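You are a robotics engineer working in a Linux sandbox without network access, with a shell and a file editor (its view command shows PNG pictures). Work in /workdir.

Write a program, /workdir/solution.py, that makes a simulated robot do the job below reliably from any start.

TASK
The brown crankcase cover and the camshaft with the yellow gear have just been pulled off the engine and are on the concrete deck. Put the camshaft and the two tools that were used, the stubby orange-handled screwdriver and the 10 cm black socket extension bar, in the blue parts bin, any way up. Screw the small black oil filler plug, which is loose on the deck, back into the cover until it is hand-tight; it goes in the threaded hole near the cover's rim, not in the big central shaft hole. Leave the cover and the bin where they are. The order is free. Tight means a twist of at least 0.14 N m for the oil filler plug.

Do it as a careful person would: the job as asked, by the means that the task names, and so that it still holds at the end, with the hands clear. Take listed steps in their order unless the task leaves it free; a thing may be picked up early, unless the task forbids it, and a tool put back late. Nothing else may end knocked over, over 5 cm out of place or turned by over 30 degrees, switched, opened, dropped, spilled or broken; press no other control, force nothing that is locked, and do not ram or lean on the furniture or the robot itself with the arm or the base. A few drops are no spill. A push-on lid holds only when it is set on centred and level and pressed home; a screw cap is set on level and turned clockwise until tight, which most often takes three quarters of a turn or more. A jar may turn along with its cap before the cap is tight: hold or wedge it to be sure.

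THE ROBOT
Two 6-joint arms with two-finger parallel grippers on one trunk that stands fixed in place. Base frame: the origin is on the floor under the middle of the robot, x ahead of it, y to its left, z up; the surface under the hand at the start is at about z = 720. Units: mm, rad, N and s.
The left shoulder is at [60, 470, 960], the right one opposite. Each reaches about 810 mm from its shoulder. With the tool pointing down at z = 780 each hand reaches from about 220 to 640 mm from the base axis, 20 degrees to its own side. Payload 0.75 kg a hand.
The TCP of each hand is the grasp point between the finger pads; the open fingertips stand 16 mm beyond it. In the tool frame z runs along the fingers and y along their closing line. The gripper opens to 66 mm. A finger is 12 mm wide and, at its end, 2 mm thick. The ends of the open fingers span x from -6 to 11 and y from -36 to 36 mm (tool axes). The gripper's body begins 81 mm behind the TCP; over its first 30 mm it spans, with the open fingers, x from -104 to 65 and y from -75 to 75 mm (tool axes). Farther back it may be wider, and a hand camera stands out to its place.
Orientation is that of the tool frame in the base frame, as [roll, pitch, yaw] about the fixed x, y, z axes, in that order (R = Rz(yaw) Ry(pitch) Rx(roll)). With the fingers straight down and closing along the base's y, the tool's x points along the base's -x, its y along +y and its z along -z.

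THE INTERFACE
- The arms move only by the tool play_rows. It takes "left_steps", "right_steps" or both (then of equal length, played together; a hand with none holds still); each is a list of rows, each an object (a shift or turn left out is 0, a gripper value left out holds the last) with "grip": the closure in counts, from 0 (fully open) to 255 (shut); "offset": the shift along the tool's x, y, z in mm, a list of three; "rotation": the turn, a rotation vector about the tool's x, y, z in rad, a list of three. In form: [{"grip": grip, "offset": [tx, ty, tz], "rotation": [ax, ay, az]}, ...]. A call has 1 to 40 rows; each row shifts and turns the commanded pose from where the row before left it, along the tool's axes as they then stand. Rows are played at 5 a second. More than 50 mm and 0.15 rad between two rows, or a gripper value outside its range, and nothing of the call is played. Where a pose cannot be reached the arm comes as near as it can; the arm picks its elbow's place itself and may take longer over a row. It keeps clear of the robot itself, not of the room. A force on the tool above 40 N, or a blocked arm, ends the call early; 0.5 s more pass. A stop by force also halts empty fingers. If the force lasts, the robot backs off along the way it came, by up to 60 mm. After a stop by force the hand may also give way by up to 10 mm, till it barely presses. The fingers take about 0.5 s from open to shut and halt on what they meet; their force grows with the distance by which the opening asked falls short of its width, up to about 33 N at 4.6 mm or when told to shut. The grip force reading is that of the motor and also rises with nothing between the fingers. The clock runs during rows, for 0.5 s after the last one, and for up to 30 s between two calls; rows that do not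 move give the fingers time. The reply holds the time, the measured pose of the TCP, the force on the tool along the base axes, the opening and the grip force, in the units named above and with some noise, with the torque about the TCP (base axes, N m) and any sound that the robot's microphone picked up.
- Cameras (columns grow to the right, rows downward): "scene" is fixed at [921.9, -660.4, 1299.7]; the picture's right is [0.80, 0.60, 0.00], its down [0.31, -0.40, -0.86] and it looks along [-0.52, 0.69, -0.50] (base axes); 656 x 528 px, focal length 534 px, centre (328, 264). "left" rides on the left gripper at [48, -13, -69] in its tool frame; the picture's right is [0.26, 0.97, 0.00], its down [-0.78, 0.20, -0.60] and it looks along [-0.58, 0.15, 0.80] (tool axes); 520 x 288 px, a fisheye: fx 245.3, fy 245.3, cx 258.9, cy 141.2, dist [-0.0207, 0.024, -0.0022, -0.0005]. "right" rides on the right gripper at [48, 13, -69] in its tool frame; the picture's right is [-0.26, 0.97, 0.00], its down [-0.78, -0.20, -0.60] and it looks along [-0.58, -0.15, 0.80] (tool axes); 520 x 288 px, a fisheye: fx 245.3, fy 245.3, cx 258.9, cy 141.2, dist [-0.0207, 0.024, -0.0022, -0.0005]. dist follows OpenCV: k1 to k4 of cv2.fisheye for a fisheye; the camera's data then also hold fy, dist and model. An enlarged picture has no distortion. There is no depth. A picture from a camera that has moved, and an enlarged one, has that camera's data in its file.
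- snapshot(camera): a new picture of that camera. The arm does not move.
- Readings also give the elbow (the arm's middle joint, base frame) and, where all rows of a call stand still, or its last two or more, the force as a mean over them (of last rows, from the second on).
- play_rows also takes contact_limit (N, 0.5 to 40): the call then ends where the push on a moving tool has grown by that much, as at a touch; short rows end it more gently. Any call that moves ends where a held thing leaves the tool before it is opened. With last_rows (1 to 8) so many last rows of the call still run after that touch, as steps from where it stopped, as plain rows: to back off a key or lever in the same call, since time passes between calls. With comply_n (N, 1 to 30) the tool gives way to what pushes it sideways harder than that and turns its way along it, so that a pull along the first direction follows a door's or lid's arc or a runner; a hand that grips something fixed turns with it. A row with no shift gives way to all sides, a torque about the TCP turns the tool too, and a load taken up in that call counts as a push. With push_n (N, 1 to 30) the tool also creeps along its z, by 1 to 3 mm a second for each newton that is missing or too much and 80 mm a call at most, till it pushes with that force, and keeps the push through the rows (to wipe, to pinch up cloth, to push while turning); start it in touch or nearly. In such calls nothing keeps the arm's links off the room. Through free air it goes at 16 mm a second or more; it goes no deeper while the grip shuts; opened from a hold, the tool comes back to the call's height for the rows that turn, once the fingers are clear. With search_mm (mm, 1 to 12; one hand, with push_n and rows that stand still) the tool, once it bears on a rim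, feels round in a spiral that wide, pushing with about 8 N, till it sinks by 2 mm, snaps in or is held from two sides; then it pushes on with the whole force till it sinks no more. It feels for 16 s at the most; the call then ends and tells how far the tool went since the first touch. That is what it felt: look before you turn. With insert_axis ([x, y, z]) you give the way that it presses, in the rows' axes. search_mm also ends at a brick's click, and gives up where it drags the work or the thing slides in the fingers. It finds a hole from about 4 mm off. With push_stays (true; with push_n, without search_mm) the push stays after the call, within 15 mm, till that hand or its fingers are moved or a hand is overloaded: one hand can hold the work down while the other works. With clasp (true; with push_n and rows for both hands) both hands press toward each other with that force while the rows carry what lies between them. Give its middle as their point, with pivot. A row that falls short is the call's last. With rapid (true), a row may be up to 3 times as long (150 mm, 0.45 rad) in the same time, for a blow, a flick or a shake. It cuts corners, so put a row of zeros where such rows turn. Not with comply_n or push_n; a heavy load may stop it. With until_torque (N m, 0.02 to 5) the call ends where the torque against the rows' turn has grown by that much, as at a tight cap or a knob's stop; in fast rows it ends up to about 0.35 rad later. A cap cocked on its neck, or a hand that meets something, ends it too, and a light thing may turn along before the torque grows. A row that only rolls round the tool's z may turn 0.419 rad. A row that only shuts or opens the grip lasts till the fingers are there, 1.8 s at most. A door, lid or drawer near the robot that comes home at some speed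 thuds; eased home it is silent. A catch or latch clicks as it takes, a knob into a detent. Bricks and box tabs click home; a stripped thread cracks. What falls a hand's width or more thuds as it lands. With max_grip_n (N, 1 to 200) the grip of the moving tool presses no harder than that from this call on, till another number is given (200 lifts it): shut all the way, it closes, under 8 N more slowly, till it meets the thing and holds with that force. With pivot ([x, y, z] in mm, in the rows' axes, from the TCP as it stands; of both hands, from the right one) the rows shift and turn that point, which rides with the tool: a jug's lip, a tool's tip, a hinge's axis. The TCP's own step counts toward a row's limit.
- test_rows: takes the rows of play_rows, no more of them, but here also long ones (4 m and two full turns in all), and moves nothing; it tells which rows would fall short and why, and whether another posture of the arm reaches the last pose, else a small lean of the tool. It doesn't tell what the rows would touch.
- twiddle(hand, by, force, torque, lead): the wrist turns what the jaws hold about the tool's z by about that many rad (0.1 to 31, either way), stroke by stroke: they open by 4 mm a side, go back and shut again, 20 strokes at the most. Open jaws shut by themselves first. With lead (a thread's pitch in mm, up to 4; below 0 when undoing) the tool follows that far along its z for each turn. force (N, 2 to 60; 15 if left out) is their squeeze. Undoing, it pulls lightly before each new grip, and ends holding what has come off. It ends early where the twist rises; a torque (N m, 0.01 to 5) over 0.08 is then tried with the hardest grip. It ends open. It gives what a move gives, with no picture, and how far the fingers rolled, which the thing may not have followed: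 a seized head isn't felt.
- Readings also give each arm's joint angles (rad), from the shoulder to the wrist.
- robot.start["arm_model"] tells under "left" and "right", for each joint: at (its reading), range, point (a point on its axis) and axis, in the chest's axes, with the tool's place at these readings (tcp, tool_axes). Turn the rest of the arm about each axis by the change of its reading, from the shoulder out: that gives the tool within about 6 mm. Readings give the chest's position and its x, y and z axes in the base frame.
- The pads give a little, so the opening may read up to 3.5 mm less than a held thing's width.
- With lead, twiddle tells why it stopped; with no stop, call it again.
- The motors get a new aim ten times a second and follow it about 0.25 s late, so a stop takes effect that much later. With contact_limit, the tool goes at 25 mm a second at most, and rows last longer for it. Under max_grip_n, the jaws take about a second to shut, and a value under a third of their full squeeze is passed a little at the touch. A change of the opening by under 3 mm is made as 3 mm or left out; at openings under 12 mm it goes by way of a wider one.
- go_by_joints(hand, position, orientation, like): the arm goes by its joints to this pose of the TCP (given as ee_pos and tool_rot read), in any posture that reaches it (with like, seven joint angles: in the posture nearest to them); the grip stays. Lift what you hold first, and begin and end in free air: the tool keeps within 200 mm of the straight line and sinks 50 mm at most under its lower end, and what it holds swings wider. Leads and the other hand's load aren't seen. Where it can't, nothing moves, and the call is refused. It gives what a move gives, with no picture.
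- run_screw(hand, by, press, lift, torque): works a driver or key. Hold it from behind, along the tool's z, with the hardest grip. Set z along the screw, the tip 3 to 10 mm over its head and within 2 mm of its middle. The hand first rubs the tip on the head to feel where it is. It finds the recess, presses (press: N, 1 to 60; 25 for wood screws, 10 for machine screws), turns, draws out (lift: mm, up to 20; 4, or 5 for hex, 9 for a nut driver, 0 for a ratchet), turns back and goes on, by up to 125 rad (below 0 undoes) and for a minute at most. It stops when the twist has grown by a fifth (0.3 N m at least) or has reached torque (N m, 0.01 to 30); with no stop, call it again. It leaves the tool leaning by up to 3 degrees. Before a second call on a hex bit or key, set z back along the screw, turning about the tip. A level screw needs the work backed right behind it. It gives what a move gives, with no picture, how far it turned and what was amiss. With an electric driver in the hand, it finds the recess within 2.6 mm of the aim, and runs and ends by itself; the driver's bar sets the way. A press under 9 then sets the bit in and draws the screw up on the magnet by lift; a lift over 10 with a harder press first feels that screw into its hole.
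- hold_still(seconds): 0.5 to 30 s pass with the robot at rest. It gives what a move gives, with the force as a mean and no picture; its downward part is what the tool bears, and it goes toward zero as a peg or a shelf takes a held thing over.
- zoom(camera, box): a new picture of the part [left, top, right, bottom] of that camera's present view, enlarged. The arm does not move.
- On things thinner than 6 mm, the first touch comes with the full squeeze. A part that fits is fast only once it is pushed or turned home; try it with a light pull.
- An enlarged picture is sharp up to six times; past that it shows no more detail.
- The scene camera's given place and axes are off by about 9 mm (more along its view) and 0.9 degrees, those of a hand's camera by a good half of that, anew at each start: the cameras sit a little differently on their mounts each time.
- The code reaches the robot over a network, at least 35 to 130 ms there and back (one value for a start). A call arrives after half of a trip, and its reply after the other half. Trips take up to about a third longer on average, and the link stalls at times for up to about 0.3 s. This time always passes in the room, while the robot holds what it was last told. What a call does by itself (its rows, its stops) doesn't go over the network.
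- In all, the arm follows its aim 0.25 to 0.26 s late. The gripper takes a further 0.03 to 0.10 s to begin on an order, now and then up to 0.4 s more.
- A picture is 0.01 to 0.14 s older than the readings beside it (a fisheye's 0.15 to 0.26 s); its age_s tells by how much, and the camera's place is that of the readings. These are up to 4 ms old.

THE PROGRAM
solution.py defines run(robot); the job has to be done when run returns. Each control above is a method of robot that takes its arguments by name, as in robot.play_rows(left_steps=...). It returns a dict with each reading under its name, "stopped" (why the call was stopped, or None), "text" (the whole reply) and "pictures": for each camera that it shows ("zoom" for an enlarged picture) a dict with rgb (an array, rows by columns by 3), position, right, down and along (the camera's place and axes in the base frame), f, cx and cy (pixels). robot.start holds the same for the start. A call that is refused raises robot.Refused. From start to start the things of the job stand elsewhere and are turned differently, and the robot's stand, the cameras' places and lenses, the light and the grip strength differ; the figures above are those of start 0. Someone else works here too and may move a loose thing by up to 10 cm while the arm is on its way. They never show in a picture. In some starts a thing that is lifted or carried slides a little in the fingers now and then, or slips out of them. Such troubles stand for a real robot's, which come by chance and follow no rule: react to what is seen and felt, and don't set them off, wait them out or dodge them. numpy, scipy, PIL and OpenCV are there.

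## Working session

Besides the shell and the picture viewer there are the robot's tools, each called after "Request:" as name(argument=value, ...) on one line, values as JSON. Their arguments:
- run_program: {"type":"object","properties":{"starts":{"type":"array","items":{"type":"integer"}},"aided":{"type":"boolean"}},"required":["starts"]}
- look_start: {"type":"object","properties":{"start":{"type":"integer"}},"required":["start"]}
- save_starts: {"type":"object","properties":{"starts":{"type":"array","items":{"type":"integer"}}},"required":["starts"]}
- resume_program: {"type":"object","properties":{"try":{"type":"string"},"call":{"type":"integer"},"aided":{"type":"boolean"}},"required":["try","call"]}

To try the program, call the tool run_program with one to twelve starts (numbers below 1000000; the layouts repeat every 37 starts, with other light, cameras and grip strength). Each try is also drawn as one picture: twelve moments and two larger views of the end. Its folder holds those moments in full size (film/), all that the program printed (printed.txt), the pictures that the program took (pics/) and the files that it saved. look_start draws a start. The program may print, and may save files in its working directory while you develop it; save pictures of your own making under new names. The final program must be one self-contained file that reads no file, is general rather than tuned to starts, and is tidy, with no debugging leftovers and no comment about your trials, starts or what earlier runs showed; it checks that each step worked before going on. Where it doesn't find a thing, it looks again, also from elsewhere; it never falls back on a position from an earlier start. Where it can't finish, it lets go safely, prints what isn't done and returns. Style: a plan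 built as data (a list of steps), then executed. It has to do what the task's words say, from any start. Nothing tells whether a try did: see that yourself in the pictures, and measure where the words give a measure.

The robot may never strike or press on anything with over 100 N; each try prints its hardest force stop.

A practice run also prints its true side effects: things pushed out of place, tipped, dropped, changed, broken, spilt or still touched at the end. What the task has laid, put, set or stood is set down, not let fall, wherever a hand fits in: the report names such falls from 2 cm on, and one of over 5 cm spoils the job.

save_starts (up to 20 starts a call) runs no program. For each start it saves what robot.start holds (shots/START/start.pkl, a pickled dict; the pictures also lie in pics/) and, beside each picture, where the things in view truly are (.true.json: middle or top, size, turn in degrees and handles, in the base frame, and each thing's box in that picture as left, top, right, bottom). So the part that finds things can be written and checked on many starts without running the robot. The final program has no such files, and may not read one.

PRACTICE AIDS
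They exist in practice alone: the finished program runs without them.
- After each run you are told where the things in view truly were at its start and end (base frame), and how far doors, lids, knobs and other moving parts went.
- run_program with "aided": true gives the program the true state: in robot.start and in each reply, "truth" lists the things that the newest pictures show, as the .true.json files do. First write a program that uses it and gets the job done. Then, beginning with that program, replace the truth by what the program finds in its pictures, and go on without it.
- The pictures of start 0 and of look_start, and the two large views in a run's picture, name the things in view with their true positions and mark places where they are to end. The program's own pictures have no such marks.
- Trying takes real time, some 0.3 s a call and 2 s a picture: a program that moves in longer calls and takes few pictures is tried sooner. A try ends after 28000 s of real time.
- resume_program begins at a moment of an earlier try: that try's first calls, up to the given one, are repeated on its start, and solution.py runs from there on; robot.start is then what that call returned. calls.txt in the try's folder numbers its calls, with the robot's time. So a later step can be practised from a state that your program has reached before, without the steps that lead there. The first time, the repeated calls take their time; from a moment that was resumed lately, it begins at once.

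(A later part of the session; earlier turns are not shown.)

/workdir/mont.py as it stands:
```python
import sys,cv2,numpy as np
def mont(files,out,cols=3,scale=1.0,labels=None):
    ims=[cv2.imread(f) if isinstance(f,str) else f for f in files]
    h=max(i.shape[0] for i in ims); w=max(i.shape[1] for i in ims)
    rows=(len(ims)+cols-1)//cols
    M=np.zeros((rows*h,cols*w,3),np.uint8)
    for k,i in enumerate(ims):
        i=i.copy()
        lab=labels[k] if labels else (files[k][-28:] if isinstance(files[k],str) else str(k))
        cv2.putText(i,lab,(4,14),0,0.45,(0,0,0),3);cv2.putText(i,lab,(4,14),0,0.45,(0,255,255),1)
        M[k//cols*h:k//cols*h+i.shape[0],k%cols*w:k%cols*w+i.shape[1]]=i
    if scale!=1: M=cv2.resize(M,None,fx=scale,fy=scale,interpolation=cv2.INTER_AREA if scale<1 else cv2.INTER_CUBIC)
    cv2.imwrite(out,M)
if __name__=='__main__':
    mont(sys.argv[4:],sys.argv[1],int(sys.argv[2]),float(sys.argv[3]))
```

View /workdir/v/a.png

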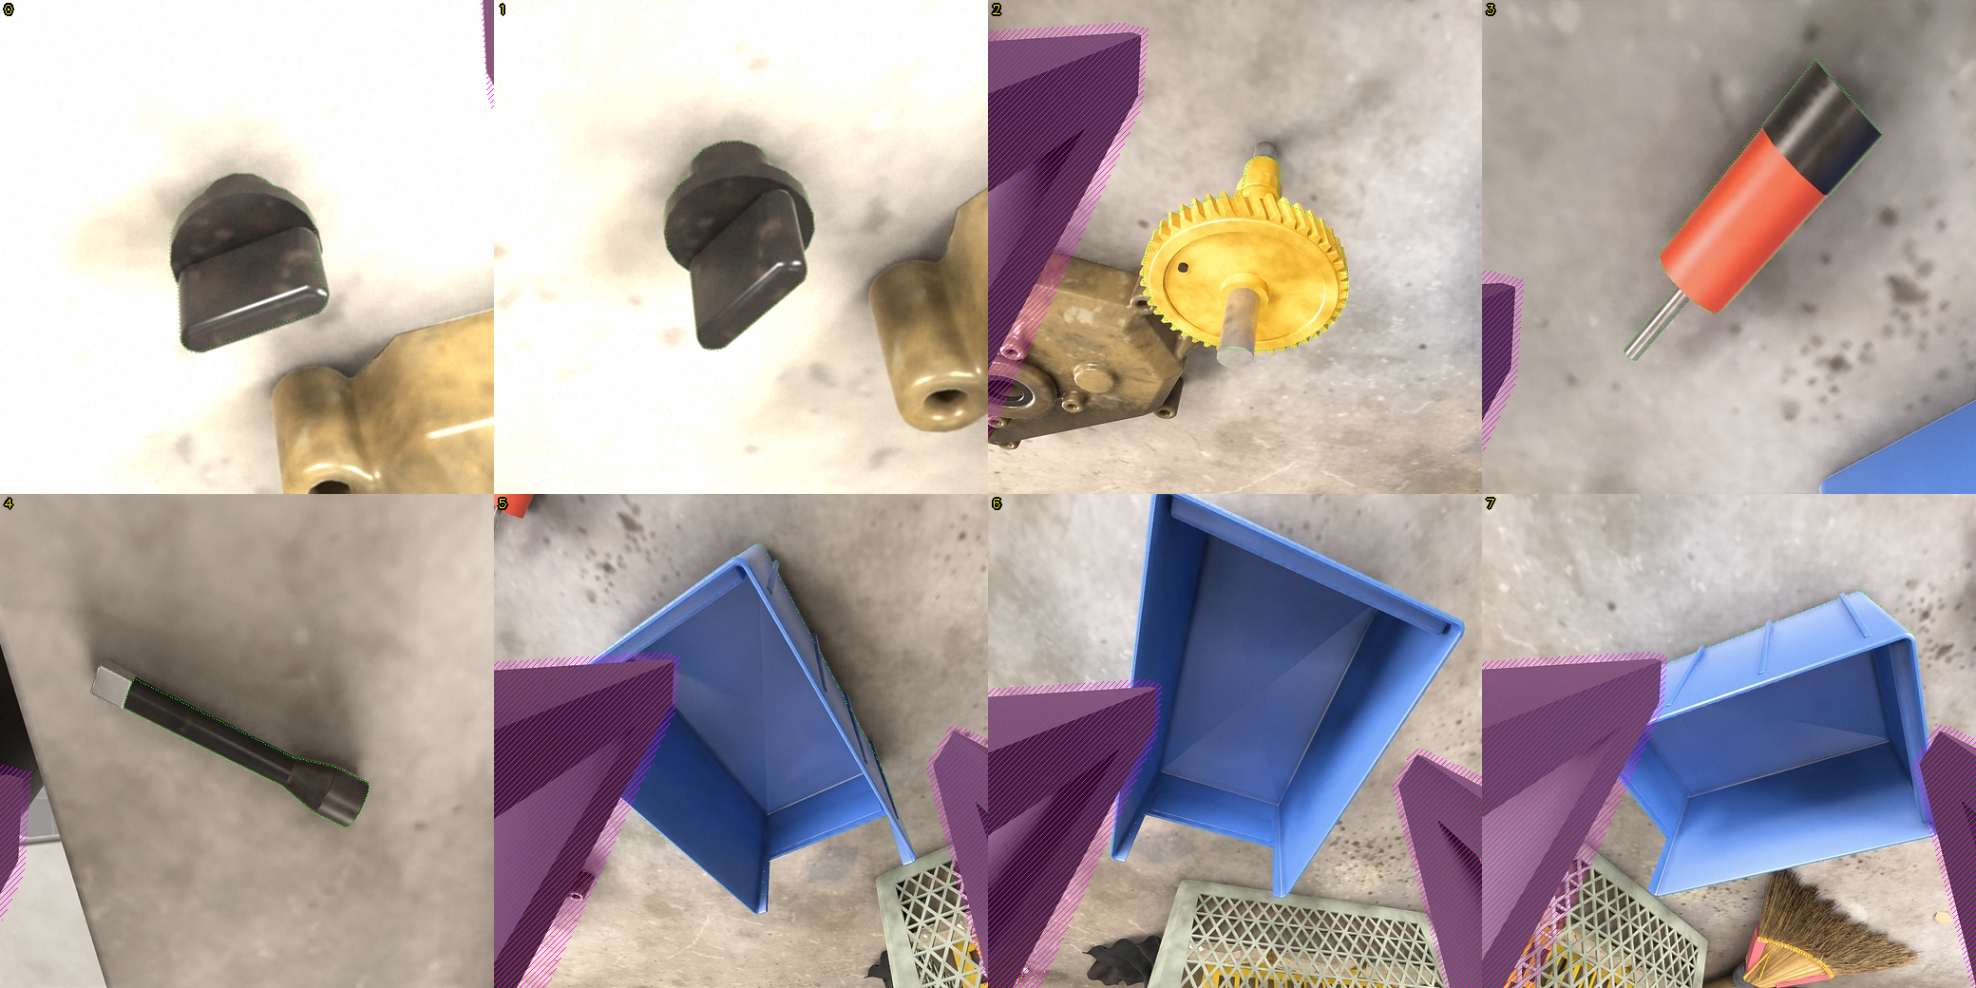

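```bash
cd /workdir && ls && wc -l src/* && cat src/a_geom.py
```

```text
an1.py
an2.py
an3.py
an4.py
an5.py
an6.py
an7.py
an8.py
dev.py
lib.py
mont.py
pics
runs
sfm.py
shots
solution.py
src
start0
t1.py
v
  269 src/a_geom.py
  145 src/b_arm.py
  145 src/c_vision.py
   28 src/x_cell.py
   29 src/x_exp1.py
  616 total
import itertools

import cv2
import numpy as np
from scipy.optimize import least_squares, minimize
from scipy.spatial.transform import Rotation

DECK = 720.0
UP = np.array([0.0, 0.0, 1.0])
FINGERS_DOWN = np.diag([-1.0, 1.0, -1.0])
HANDS = ("left", "right")


class Trouble(Exception):
    """A step did not work out."""


# ---------------------------------------------------------------- geometry

def turn(vector):
    return cv2.Rodrigues(np.asarray(vector, float))[0]


def turn_vector(matrix):
    return Rotation.from_matrix(matrix).as_rotvec()


def yaw_turn(angle):
    return turn([0.0, 0.0, angle])


def unit(vector):
    vector = np.asarray(vector, float)
    return vector / np.linalg.norm(vector, axis=-1, keepdims=True)


def level(angle):
    return np.array([np.cos(angle), np.sin(angle), 0.0])


def heading(vector):
    return float(np.arctan2(vector[1], vector[0]))


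def wrap(angle, period=2 * np.pi):
    return (angle + period / 2) % period - period / 2


class Pose:
    """A place p and axes R (as columns)."""

    def __init__(self, p, R=np.eye(3)):
        self.p, self.R = np.array(p, float), np.array(R, float)

    def __matmul__(self, other):
        return Pose(self.p + self.R @ other.p, self.R @ other.R)

    def __call__(self, points):
        return np.asarray(points, float) @ self.R.T + self.p

    def inverse(self):
        return Pose(-self.R.T @ self.p, self.R.T)

    def shifted(self, shift):
        return Pose(self.p + shift, self.R)

    def turned(self, vector, about):
        matrix = turn(vector)
        return Pose(about + matrix @ (self.p - about), matrix @ self.R)

    def nudged(self, step):
        return self @ Pose(step[:3], turn(step[3:]))

    def toward(self, other, share):
        return Pose(self.p + share * (other.p - self.p),
                    self.R @ turn(share * turn_vector(self.R.T @ other.R)))

    def gap(self, other):
        return (np.linalg.norm(other.p - self.p),
                np.linalg.norm(turn_vector(self.R.T @ other.R)))


def pointing_down(position, yaw=0.0, lean=0.0, lean_to=0.0):
    """Tool pose facing yaw, with the fingertips leaning out toward lean_to."""
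    tilt = turn(lean * np.cross(level(lean_to), UP))
    return Pose(position, tilt @ yaw_turn(yaw) @ FINGERS_DOWN)


class Chain:
    """Kinematics of one arm."""

    JOINTS = [0, 1, 3, 4, 5, 6]

    def __init__(self, start, hand):
        model = start["arm_model"][hand]
        chest = Pose(start["chest position"], np.transpose(start["chest axes"]))
        self.zero = np.array(model["at"])[self.JOINTS]
        self.limits = np.array(model["range"])[self.JOINTS]
        self.points = chest(np.array(model["point"])[self.JOINTS])
        self.axes = unit(np.array(model["axis"])[self.JOINTS] @ chest.R.T)
        tool_axes = Rotation.from_matrix(np.transpose(model["tool_axes"])).as_matrix()
        self.tool = chest @ Pose(model["tcp"], tool_axes)
        self.shoulder = self.points[1]

    def links(self, q):
        """Tool pose, and a point on and the direction of each joint's axis."""
        R, t, points, axes = np.eye(3), np.zeros(3), [], []
        for point, axis, angle in zip(self.points, self.axes, q - self.zero):
            points.append(R @ point + t)
            axes.append(R @ axis)
            R = R @ turn(axis * angle)
            t = points[-1] - R @ point
        return Pose(t, R) @ self.tool, np.array(points), np.array(axes)

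    def forward(self, q):
        return self.links(q)[0]

    def inverse(self, goal, q):
        """Joint angles near q that give the goal, and the miss in mm."""
        for _ in range(40):
            pose, points, axes = self.links(q)
            error = np.r_[goal.p - pose.p, 200 * turn_vector(goal.R @ pose.R.T)]
            if np.linalg.norm(error) < 0.02:
                break
            J = np.vstack([np.cross(axes, pose.p - points).T, 200 * axes.T])
            step = np.linalg.solve(J.T @ J + 4 * np.eye(6), J.T @ error)
            q = q + step * min(1.0, 0.4 / np.abs(step).max())
        return q, np.linalg.norm(error)


# ---------------------------------------------------------------- cameras

class View:
    """An enlarged (undistorted) picture with its camera's pose."""

    def __init__(self, picture, hand=None, q=None):
        self.rgb, self.hand, self.q = picture["rgb"], hand, q
        axes = np.c_[picture["right"], picture["down"], picture["along"]]
        self.read_pose = Pose(picture["position"], Rotation.from_matrix(axes).as_matrix())
        self.pose = self.read_pose
        self.f = picture["f"]
        self.centre = np.array([picture["cx"], picture["cy"]]) - 0.5
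        self.clear = np.ones(self.rgb.shape[:2], np.uint8)
        self.tints = {}

    def project(self, points):
        local = (np.asarray(points, float) - self.pose.p) @ self.pose.R
        return local[..., :2] / np.maximum(local[..., 2:], 1e-2) * self.f + self.centre

    def directions(self, pixels):
        flat = (np.asarray(pixels, float) - self.centre) / self.f
        return np.concatenate([flat, np.ones(flat.shape[:-1] + (1,))], -1)

    def on_plane(self, pixels, z):
        rays = self.directions(pixels) @ self.pose.R.T
        return self.pose.p + rays * (z - self.pose.p[2]) / np.minimum(rays[..., 2:], -1e-3)

    def sample(self, image, points, method=cv2.INTER_LINEAR, outside=0):
        pixels = np.clip(self.project(points), -1e4, 1e4).astype(np.float32)
        return cv2.remap(image, pixels[..., 0], pixels[..., 1], method, borderValue=outside)


def plane_grid(low, high, step, z):
    x, y = np.meshgrid(np.arange(low[0], high[0], step), np.arange(low[1], high[1], step))
    return np.dstack([x, y, np.full(x.shape, z)])


# ---------------------------------------------------------------- calibration

def deck_marks(view):
    """Specks of the deck in a view: their pixels, places and descriptors."""
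    height = view.pose.p[2] - DECK
    middle = view.pose.p + 0.6 * height * view.pose.R[:, 2]
    grid = plane_grid(middle - 1.3 * height, middle + 1.3 * height, 0.9, DECK)
    grey = cv2.cvtColor(view.rgb, cv2.COLOR_RGB2GRAY)
    saturation = cv2.cvtColor(view.rgb, cv2.COLOR_RGB2HSV)[..., 1]
    plain = (grey > 0.5 * np.percentile(grey, 70)) & (saturation < np.median(saturation) + 45)
    plain = cv2.morphologyEx(plain.astype(np.uint8), cv2.MORPH_CLOSE, np.ones((5, 5)))
    plain = cv2.erode(plain, np.ones((9, 9)), borderValue=0)
    mask = view.sample(plain, grid, cv2.INTER_NEAREST)
    image = view.sample(grey.astype(np.float32), grid, cv2.INTER_CUBIC) * mask
    weight = cv2.GaussianBlur(mask.astype(np.float32), (0, 0), 11)
    ground = cv2.GaussianBlur(image, (0, 0), 11) / np.maximum(weight, 1e-3)
    specks = np.clip(128 + 900.0 * mask * (image / np.maximum(ground, 1) - 1), 0, 255)
    finder = cv2.SIFT_create(1500, contrastThreshold=0.02)
    keys, descriptors = finder.detectAndCompute(specks.astype(np.uint8), mask)
    if len(keys) < 20:
        return None
    places = grid[0, 0] + 0.9 * np.array([key.pt + (0.0,) for key in keys]) - [0.22, 0.22, 0]
    return view.project(places), places[:, :2], descriptors


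def common_marks(first, second):
    """Pixels of the same specks in two views."""
    found = cv2.BFMatcher().knnMatch(first[2], second[2], k=2)
    pairs = np.array([(a.queryIdx, a.trainIdx) for a, b in found
                      if a.distance < 0.8 * b.distance], int).reshape(-1, 2)
    pairs = pairs[np.linalg.norm(first[1][pairs[:, 0]] - second[1][pairs[:, 1]], axis=1) < 130]
    if len(pairs) < 16:
        return None
    _, fits = cv2.findHomography(first[1][pairs[:, 0]], second[1][pairs[:, 1]], cv2.RANSAC, 1.3)
    if fits is None or fits.sum() < 16:
        return None
    pairs = pairs[fits[:, 0] > 0]
    pairs = pairs[::max(1, len(pairs) // 50)]
    return first[0][pairs[:, 0]], second[0][pairs[:, 1]]


ERROR_SPREAD = np.r_[0.010, 0.006, 0.006, 0.06, 0.06, 0.04,   # joint offsets
                     5.0, 5.0, 1.5, 0.005, 0.005,             # shift and tilt of the arm's foot
                     5.0, 5.0, 5.0, 0.007, 0.007, 0.007]      # the camera's mount


def true_foot(chain, errors):
    """The rigid shift by which an arm's foot differs from the model."""
    return Pose(errors[6:9]).turned([errors[9], errors[10], 0.0], chain.shoulder)


def true_camera(chain, errors, view):
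    tool = true_foot(chain, errors) @ chain.forward(view.q + errors[:6])
    return (tool @ chain.forward(view.q).inverse() @ view.read_pose).nudged(errors[11:])


def calibrate(chains, views):
    """Errors of each arm under which all views agree on the deck, and their uncertainty."""
    marks = [deck_marks(view) for view in views]
    links = []
    for i, j in itertools.combinations(range(len(views)), 2):
        if marks[i] and marks[j] and views[i].pose.gap(views[j].pose)[0] < 520:
            shared = common_marks(marks[i], marks[j])
            if shared:
                links.append((i, j, views[i].directions(shared[0]), views[j].directions(shared[1])))
    if not links:
        raise Trouble("the deck's texture could not be followed from view to view")
    owner = [np.concatenate([[link[k]] * len(link[2]) for link in links]) for k in (0, 1)]
    rays = [np.concatenate([link[k] for link in links]) for k in (2, 3)]
    count = len(ERROR_SPREAD)
    spread = np.r_[ERROR_SPREAD, ERROR_SPREAD, ([0.25] * 3 + [0.001] * 3) * len(views)]
    x = np.zeros(len(spread))

    def camera(view, values):
        return true_camera(chains[view.hand], values[:count], view).nudged(values[count:])

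    def ground(pose, directions):
        along = directions @ pose.R.T
        return pose.p[:2] + along[:, :2] * (DECK - pose.p[2]) / along[:, 2:]

    columns = [np.r_[count * HANDS.index(view.hand) + np.arange(count), 2 * count + 6 * n + np.arange(6)]
               for n, view in enumerate(views)]
    for tolerance in (30, 10, 3, 1, 0.6, 0.6, 0.6):
        misses, J = np.zeros((len(owner[0]), 2)), np.zeros((len(owner[0]), 2, len(x)))
        for n, (view, own) in enumerate(zip(views, columns)):
            values = (x * spread)[own]
            poses = [camera(view, values + step) for step in np.diag(1e-3 * spread[own])]
            for side, sign in ((0, 1), (1, -1)):
                seen = owner[side] == n
                places = ground(camera(view, values), rays[side][seen])
                misses[seen] += sign * places
                for column, pose in zip(own, poses):
                    J[seen, :, column] += sign * (ground(pose, rays[side][seen]) - places) / 1e-3
        weights = 1 / (0.6 * np.sqrt(1 + (misses ** 2).sum(1) / tolerance ** 2))
        J = (J * weights[:, None, None]).reshape(-1, len(x))
        normal = J.T @ J + np.eye(len(x))
        x -= np.linalg.solve(normal, J.T @ (misses * weights[:, None]).ravel() + x)
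    for view, own in zip(views, columns):
        view.pose = camera(view, (x * spread)[own])
    doubt = np.sqrt(np.diag(np.linalg.inv(normal))) * spread
    return (dict(zip(HANDS, (x * spread)[:2 * count].reshape(2, -1))),
            dict(zip(HANDS, doubt[:2 * count].reshape(2, -1))))
```

```bash
cd /workdir && cat src/b_arm.py src/c_vision.py src/x_cell.py src/x_exp1.py lib.py
```

```text
# ---------------------------------------------------------------- arms

WIDE_BOX = [80, 0, 440, 150]
FULL_OPENING = 66.0


class Arm:
    """One arm, moved in calibrated coordinates with its joints' friction allowed for."""

    def __init__(self, cell, hand):
        self.cell, self.robot, self.hand = cell, cell.robot, hand
        self.side = 1 if hand == "left" else -1
        self.chain = Chain(cell.robot.start, hand)
        self.errors = np.zeros(len(ERROR_SPREAD))
        self.lens = cell.robot.start["pictures"][hand]
        axes = np.c_[self.lens["right"], self.lens["down"], self.lens["along"]]
        self.mount = self.read_pose().inverse() @ Pose(self.lens["position"], axes)
        self.aim = self.q + self.lag(self.q, np.zeros(6))
        self.slack = np.zeros(6)
        self.bias = np.zeros(6)

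    def reading(self, name):
        return self.cell.state[f"{self.hand}_{name}"]

    def read_pose(self):
        return Pose(self.reading("ee_pos"), Rotation.from_euler("xyz", self.reading("tool_rot")).as_matrix())

    @property
    def q(self):
        return np.array(self.reading("joint angles"))[Chain.JOINTS]

    @property
    def pose(self):
        return self.tool_at(self.q)

    @property
    def opening(self):
        return self.reading("grip_width")

    def tool_at(self, q):
        return true_foot(self.chain, self.errors) @ self.chain.forward(q + self.errors[:6])

    def camera_at(self, tool):
        return (tool @ self.mount).nudged(self.errors[11:])

    def bearing(self, point):
        return heading(point - self.chain.shoulder)

    def joints_for(self, goal, near=None, bend=0.2):
        """Joint readings that put the tool at the goal, or None if it is out of reach."""
        if near is None:
            out = self.bearing(goal.p)
            roll = wrap(heading(goal.R[:, 1]) - np.pi / 2 - out)
            near = np.array([-self.side * out, 0.4, 1.3, 0.0, 1.2, self.side * roll])
        goal = true_foot(self.chain, self.errors).inverse() @ goal
        q, miss = self.chain.inverse(goal, near + self.errors[:6])
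        q = q - self.errors[:6]
        inside = np.all((q > self.chain.limits[:, 0] + 0.07) & (q < self.chain.limits[:, 1] - 0.07))
        return q if miss < 0.1 and inside and q[2] > bend and q[4] > 0.12 else None

    def lag(self, q, slack):
        """How far each joint's aim must lead it; slack is -1 or 1 for a joint that moves."""
        middle = np.array([0.5, -28, -5, 0, -1, 0.5])
        half = np.array([3, 21, 6, 3.5, 4.5, 4])
        return 1e-3 * (middle + half * slack)

    def jump(self, goal):
        """Go by the joints, through free air."""
        q = self.joints_for(goal)
        if q is None:
            raise Trouble(f"the {self.hand} arm cannot reach {goal.p.round()}")
        self.slack = np.clip((q - self.q) / 0.02, -1, 1)
        self.aim = q + self.lag(q, self.slack)
        self.bias = np.zeros(6)
        pose = self.chain.forward(self.aim)
        self.cell.call("go_by_joints", hand=self.hand, position=pose.p.tolist(),
                       orientation=Rotation.from_matrix(pose.R).as_euler("xyz").tolist(),
                       like=np.insert(self.aim, 2, 0.0).tolist())

    def play(self, aims, **options):
        """Play rows that lead through the given joint aims; tells why they were stopped."""
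        rows, last = [], self.chain.forward(self.aim)
        for aim in aims:
            start, end = last, self.chain.forward(aim)
            shift, angle = start.gap(end)
            parts = int(max(shift / 45, angle / 0.14)) + 1
            for k in range(parts):
                pose = start.toward(end, (k + 1) / parts)
                step = last.inverse() @ pose
                rows.append({"offset": step.p.tolist(), "rotation": turn_vector(step.R).tolist()})
                last = pose
        self.aim = aims[-1]
        for first in range(0, len(rows), 40):
            stopped = self.cell.call("play_rows", **{f"{self.hand}_steps": rows[first:first + 40]}, **options)
            if stopped:
                self.aim = self.q + self.lag(self.q, self.slack)
                return stopped
        return None

    def follow(self, goals, pace=25.0, **options):
        """Go in straight lines through the goals, at pace mm a row."""
        q, last, aims = self.q, self.pose, []
        for goal in goals:
            shift, angle = last.gap(goal)
            parts = int(max(shift, 200 * angle) / pace) + 1
            for k in range(parts):
                ahead = self.joints_for(last.toward(goal, (k + 1) / parts), q, bend=0.1)
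                if ahead is None:
                    raise Trouble(f"the {self.hand} arm cannot reach {goal.p.round()}")
                self.slack = np.clip(self.slack + (ahead - q) / 0.0015, -1, 1)
                q = ahead
                aims.append(q + self.lag(q, self.slack) + self.bias)
            last = goal
        return self.play(aims, **options)

    def settle(self, goal, tolerance=1.0, tries=8):
        """Work the tool onto the goal in free air."""
        for _ in range(tries):
            shift, angle = self.pose.gap(goal)
            if shift < tolerance and angle < 0.012 * tolerance:
                return True
            self.bias += 0.5 * np.clip(self.joints_for(goal, self.q, bend=0.1) - self.q, -0.02, 0.02)
            self.follow([goal])
        return False

    def grip(self, opening, force=200):
        closure = int(round(255 * (1 - opening / FULL_OPENING)))
        self.cell.call("play_rows", **{f"{self.hand}_steps": [{"grip": closure}]}, max_grip_n=force)

    def look(self, target=None, radius=0.0):
        """A wide view, or an enlarged one of a ball round the target."""
        box = WIDE_BOX
        if target is not None:
            local = self.camera_at(self.pose).inverse()(target)
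            angle = np.arctan2(np.hypot(*local[:2]), local[2])
            middle = self.lens["f"] * angle * unit(local[:2]) + [self.lens["cx"], self.lens["cy"]]
            half = max(self.lens["f"] * np.arctan(radius / np.linalg.norm(local)), 35)
            size = self.lens["rgb"].shape[1::-1]
            box = np.r_[np.clip(middle - half, 0, np.subtract(size, 20)), np.clip(middle + half, 20, size)]
        reply = self.robot.zoom(camera=self.hand, box=[int(edge) for edge in box])
        view = View(reply["pictures"]["zoom"], self.hand, self.q)
        view.pose = true_camera(self.chain, self.errors, view)
        return view


# ---------------------------------------------------------------- outlines

def disc(radius, z, x=0.0, y=0.0, corners=32):
    angles = np.linspace(0, 2 * np.pi, corners, endpoint=False)
    return np.c_[x + radius * np.cos(angles), y + radius * np.sin(angles), np.full(corners, z)]


def rod(radius, low, high, end_radius=None):
    return np.vstack([disc(radius, low), disc(end_radius or radius, high)])


def block(xs, ys, zs):
    return np.array(list(itertools.product(xs, ys, zs)), float)


def fingers(opening):
    """Convex parts that enclose both fingers, in the tool frame."""
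    half = opening / 2
    tip = np.vstack([block((-3.5, 8.5), (half - 0.5, half + 3), (16.5,)),
                     block((-17, 24), (half, half + 19), (-46,))])
    root = block((-22, 29), (half, half + 22), (-46, -82))
    return [part * (1, side, 1) for part in (tip, root) for side in (1, -1)]


def ramp(values, low, high):
    return np.clip((values - low) / (high - low), 0, 1)


def tint(view, name):
    """How strongly each pixel of the view shows the named colour."""
    if name not in view.tints:
        r, g, b = cv2.GaussianBlur(view.rgb.astype(np.float32), (0, 0), 0.7).transpose(2, 0, 1)
        brightest = np.maximum(np.maximum(r, g), b)
        if name == "blue":
            image = ramp((b - r) / (b + r + 25), 0.09, 0.24)
        elif name == "yellow":
            image = ramp((np.minimum(r, 1.25 * g) - b) / (r + 15), 0.42, 0.62)
        elif name == "orange":
            image = ramp((r - np.maximum(g, 1.15 * b)) / (r + g + 25), 0.17, 0.33)
        else:
            image = np.log(265 / (brightest + 10))
        view.tints[name] = image.astype(np.float32)
    return view.tints[name]


def draw_parts(view, parts):
    mask = np.zeros(view.rgb.shape[:2], np.uint8)
    for part in parts:
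        ahead = part[(part - view.pose.p) @ view.pose.R[:, 2] > 1]
        if len(ahead) > 2:
            corners = np.clip(view.project(ahead), -2e4, 2e4).round().astype(np.int32)
            cv2.fillConvexPoly(mask, cv2.convexHull(corners), 1)
    return mask


def pick_pixels(image, pixels, method=cv2.INTER_LINEAR):
    pixels = np.clip(pixels, -1e4, 1e4).astype(np.float32).reshape(len(pixels), -1, 2)
    return cv2.remap(image, pixels[..., 0], pixels[..., 1], method, borderMode=cv2.BORDER_REPLICATE)


def outline(view, parts, pose, count=120):
    """Points (in the thing's frame) on the visible outline, with outward normals in the picture."""
    hulls = []
    for part in parts:
        if np.min((pose(part) - view.pose.p) @ view.pose.R[:, 2]) < 10:
            return np.zeros((0, 3)), np.zeros((0, 2))
        pixels = view.project(pose(part))
        order = cv2.convexHull(pixels.astype(np.float32), returnPoints=False)[:, 0]
        edges = np.roll(pixels[order], -1, 0) - pixels[order]
        lengths = np.maximum(np.linalg.norm(edges, axis=1), 1e-6)
        hulls.append((part[order], pixels[order], edges[:, ::-1] * (1, -1) / lengths[:, None], lengths))
    spacing = max(1.5, sum(hull[3].sum() for hull in hulls) / (1.5 * count))
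    points, normals = [], []
    for hull in hulls:
        corners, _, outward, lengths = hull
        marks = np.r_[0, np.cumsum(lengths)]
        along = np.arange(spacing / 2, marks[-1], spacing)
        edge = np.searchsorted(marks, along) - 1
        share = ((along - marks[edge]) / lengths[edge])[:, None]
        own = corners[edge] * (1 - share) + np.roll(corners, -1, 0)[edge] * share
        pixels = view.project(pose(own))
        keep = np.all((pixels > 2) & (pixels < np.subtract(view.rgb.shape[1::-1], 3)), 1)
        beyond = pixels + 1.5 * outward[edge]
        for other in hulls:
            if other is not hull:
                keep &= (beyond @ other[2].T - (other[1] * other[2]).sum(1)).max(1) > 0
        if keep.any():
            keep &= pick_pixels(view.clear, pixels, cv2.INTER_NEAREST)[:, 0] > 0
        points.append(own[keep])
        normals.append(outward[edge][keep])
    return np.vstack(points), np.vstack(normals)


def edges_near(view, colour, pixels, normals, reach):
    """Offset along each normal to the likeliest place where the colour ends, and its strength."""
    steps = np.linspace(-reach, reach, 41)
    gap = max(1.2, reach / 8)
    line = pixels[:, None] + steps[:, None] * normals[:, None]
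    image, side = tint(view, colour), gap * normals[:, None]
    drop = pick_pixels(image, line - side) - pick_pixels(image, line + side)
    drop *= pick_pixels(view.clear, line - side, cv2.INTER_NEAREST)
    best = np.argmax(drop * np.exp(-0.7 * (steps / reach) ** 2), 1)
    strength = drop[np.arange(len(drop)), best]
    near = np.abs(steps - steps[best][:, None]) <= 1.5 * gap
    weights = near * np.maximum(drop - 0.6 * strength[:, None], 0) + 1e-9
    return (weights * steps).sum(1) / weights.sum(1), strength


def fit_outline(views, layers, pose, spread, reach):
    """Fit a thing's pose to its outline in the views.

    layers: (colour, convex parts) pairs. spread: how far the pose may change, along and about
    the base axes. reach: first search range in mm. Returns the pose and the share of the
    outline that was found (0 if too little of it is in view).
    """
    start, spread, x, share = pose, np.asarray(spread, float), np.zeros(6), 0.0
    reaches = np.geomspace(reach, 1.5, int(np.log(reach) / 0.3) + 2)

    def moved(values):
        return start.turned(values[3:] * spread[3:], start.p).shifted(values[:3] * spread[:3])

    for reach in np.r_[reaches[0], reaches, reaches[-1]]:
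        pose, rows, misses, weights, found = moved(x), [], [], [], []
        trials = [moved(x + 1e-3 * step) for step in np.eye(6)]
        for view, (colour, parts) in itertools.product(views, layers):
            points, normals = outline(view, parts, pose)
            if len(points) < 4:
                continue
            pixels = view.project(pose(points))
            scale = view.f / np.mean((pose(points) - view.pose.p) @ view.pose.R[:, 2])
            offset, strength = edges_near(view, colour, pixels, normals, max(3.5, reach * scale))
            noise = max(0.6, 0.3 * reach * scale)
            rows.append(np.transpose([((view.project(trial(points)) - pixels) * normals).sum(1)
                                      for trial in trials]) / (1e-3 * noise))
            misses.append(offset / noise)
            weights.append(ramp(strength, 0.1, 0.45) / (1 + misses[-1] ** 2))
            found.append((strength > 0.2) & (np.abs(offset) < max(1.5, 1.2 * scale)))
        if sum(map(len, rows)) < 20:
            return start, 0.0
        J, misses, weights = np.vstack(rows), np.concatenate(misses), np.concatenate(weights)
        x = x + np.linalg.solve((J.T * weights) @ J + np.eye(6), J.T @ (weights * misses) - x)
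        share = np.concatenate(found).mean()
    return moved(x), share
import pickle
LOG=[]
class Cell:
    def __init__(self, robot):
        self.robot, self.state = robot, robot.start
        self.arms = {h: Arm(self, h) for h in HANDS}
    def call(self, name, **arguments):
        self.state = getattr(self.robot, name)(**arguments)
        LOG.append((name,{k:v for k,v in self.state.items() if k not in('pictures','text')},{h:(a.aim.copy(),a.slack.copy()) for h,a in self.arms.items()}))
        if self.state['stopped']: print('STOPPED',name,self.state['stopped'])
        return self.state["stopped"]
    def rest(self,t=0.5): self.call('hold_still',seconds=t)
SURVEY = [(330, 260, 1030, 0, 10, 180), (300, 420, 1000, 80, 8, 0), (430, 400, 970, 35, 14, 90),
          (540, 300, 1000, -10, 18, 0), (500, 190, 990, -60, 12, -90), (400, 190, 960, -110, 12, 120),
          (420, 200, 1010, -20, 15, 150), (320, 220, 980, -150, 10, -30), (350,380,1040,-70,10,-150)]
def survey(cell):
    views=[]
    for x,y,z,yaw,lean,to in SURVEY:
        for a in cell.arms.values():
            a.jump(pointing_down([x,a.side*y,z],a.side*np.radians(yaw),np.radians(lean),a.side*np.radians(to)))
        cell.rest()
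        views+=[a.look() for a in cell.arms.values()]
    e,d=calibrate({h:a.chain for h,a in cell.arms.items()},views)
    np.set_printoptions(precision=1,suppress=True,linewidth=170)
    SC=np.array([1e3]*6+[1]*3+[1e3]*2+[1]*3+[1e3]*3)
    for h,a in cell.arms.items(): a.errors=e[h]; print(h,e[h]*SC,'\n  +-',d[h]*SC)
    return views
def plain(v): return dict(rgb=v.rgb,hand=v.hand,q=v.q,p=v.pose.p,R=v.pose.R,f=v.f,centre=v.centre,rp=v.read_pose.p,rR=v.read_pose.R)
def run(robot):
    cell=Cell(robot); views=survey(cell); L,R=cell.arms['left'],cell.arms['right']
    T={}
    for r in [robot.start]+[l[1] for l in LOG]:
        for t in r.get('truth',[]):
            if 'centre' in t: T[t['name']]=t
    out={'survey':[plain(v) for v in views],'truth':T,'errors':{h:a.errors for h,a in cell.arms.items()},'start':robot.start}
    t=T['crankcase cover'];hole=Pose([*t['centre'][:2],0],yaw_turn(np.radians(t['yaw'])))([-73.5,-38,776])
    def around(a,name,c,rad,dist,zs):
        out[name]=[]; b=a.bearing(c)
        for dy,(d,z) in zip((-50,0,50,20),zs):
            yaw=b+np.radians(dy)
            for lean in (0,10,20,30,40):
                g=pointing_down([*(c-d*level(yaw))[:2],z],yaw,np.radians(lean),b)
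                if a.joints_for(g) is not None: break
            else: continue
            a.follow([g]); n=len(LOG); ok=a.settle(g); print(name,'settle',ok,len(LOG)-n,np.round(a.pose.gap(g),4)); cell.rest()
            out[name].append(plain(a.look(c,rad)))
    def park(a): a.follow([a.pose.shifted([0,0,max(0,960-a.pose.p[2])]) if a.joints_for(a.pose.shifted([0,0,max(0,960-a.pose.p[2])])) is not None else a.pose]); a.jump(pointing_down([330,a.side*420,1020]))
    park(L); R.jump(pointing_down([450,-200,950]))
    around(R,'hole',hole,55,0,[(50,850),(20,860),(50,850),(100,830)])
    if 'oil filler plug' in T: around(R,'plug',np.array(T['oil filler plug']['centre']),45,0,[(60,820),(20,820),(60,820),(110,820)])
    try: print(robot.zoom(camera='right',box=[200,-60,320,60])['pictures']['zoom']['cy'])
    except robot.Refused as e: print('refused',e)
    park(R)
    for name,rad,zs in (('camshaft',110,[(90,930),(130,930),(90,930),(20,930)]),('extension bar',75,[(30,900),(10,900)]),('stubby screwdriver',75,[(30,900),(10,900)]),('parts bin',170,[(120,960),(80,960),(120,960)])):
        around(L,name,np.array(T[name]['centre']),rad,0,zs)
    out['log']=LOG
    pickle.dump(out,open('data.pkl','wb'))
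import pickle,sys,glob,time
for f in sorted(glob.glob('src/[a-w]_*.py')): exec(open(f).read())
from mont import mont
np.set_printoptions(precision=1,suppress=True,linewidth=170)
def unplain(d):
    v=View.__new__(View); v.rgb=d['rgb'];v.hand=d['hand'];v.q=d['q'];v.pose=Pose(d['p'],d['R']);v.f=d['f'];v.centre=d['centre'];v.read_pose=Pose(d['rp'],d['rR']); v.tints={}; v.clear=d.get('clear',np.ones(v.rgb.shape[:2],np.uint8)); return v
def data(s):
    D=pickle.load(open(f'runs/{s}/data.pkl','rb'))
    for k,v in D.items():
        if isinstance(v,list) and v and isinstance(v[0],dict) and 'rgb' in v[0]: D[k]=[unplain(x) for x in v]
    if 'start' in D:
        class R: start=D['start']
        class C: robot=R; state=R.start
        D['arms']={h:Arm(C,h) for h in HANDS}
        for h,a in D['arms'].items(): a.errors=D['errors'][h]
        for k,V in D.items():
            if isinstance(V,list) and V and isinstance(V[0],View):
                for v in V:
                    if v.clear.all() and v.hand:
                        a=D['arms'][v.hand]; tool=v.pose@a.camera_at(Pose([0,0,0])).inverse()
                        v.clear=1-cv2.dilate(draw_parts(v,[tool(p) for p in fingers(66)]),np.ones((5,5)))
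    return D
def show(v,layers,pose,im=None,col=(0,255,0)):
    if im is None:
        im=bgr(v).copy(); im[(v.clear==0)&(np.indices(v.clear.shape).sum(0)%6==0)]=(255,0,255)
    for c,parts in layers:
        P,n=outline(v,parts,pose,200)
        for u in v.project(pose(P)): cv2.circle(im,tuple(int(round(x)) for x in u),0,col,-1)
    return im
def bgr(v): return np.ascontiguousarray(v.rgb[...,::-1])
```

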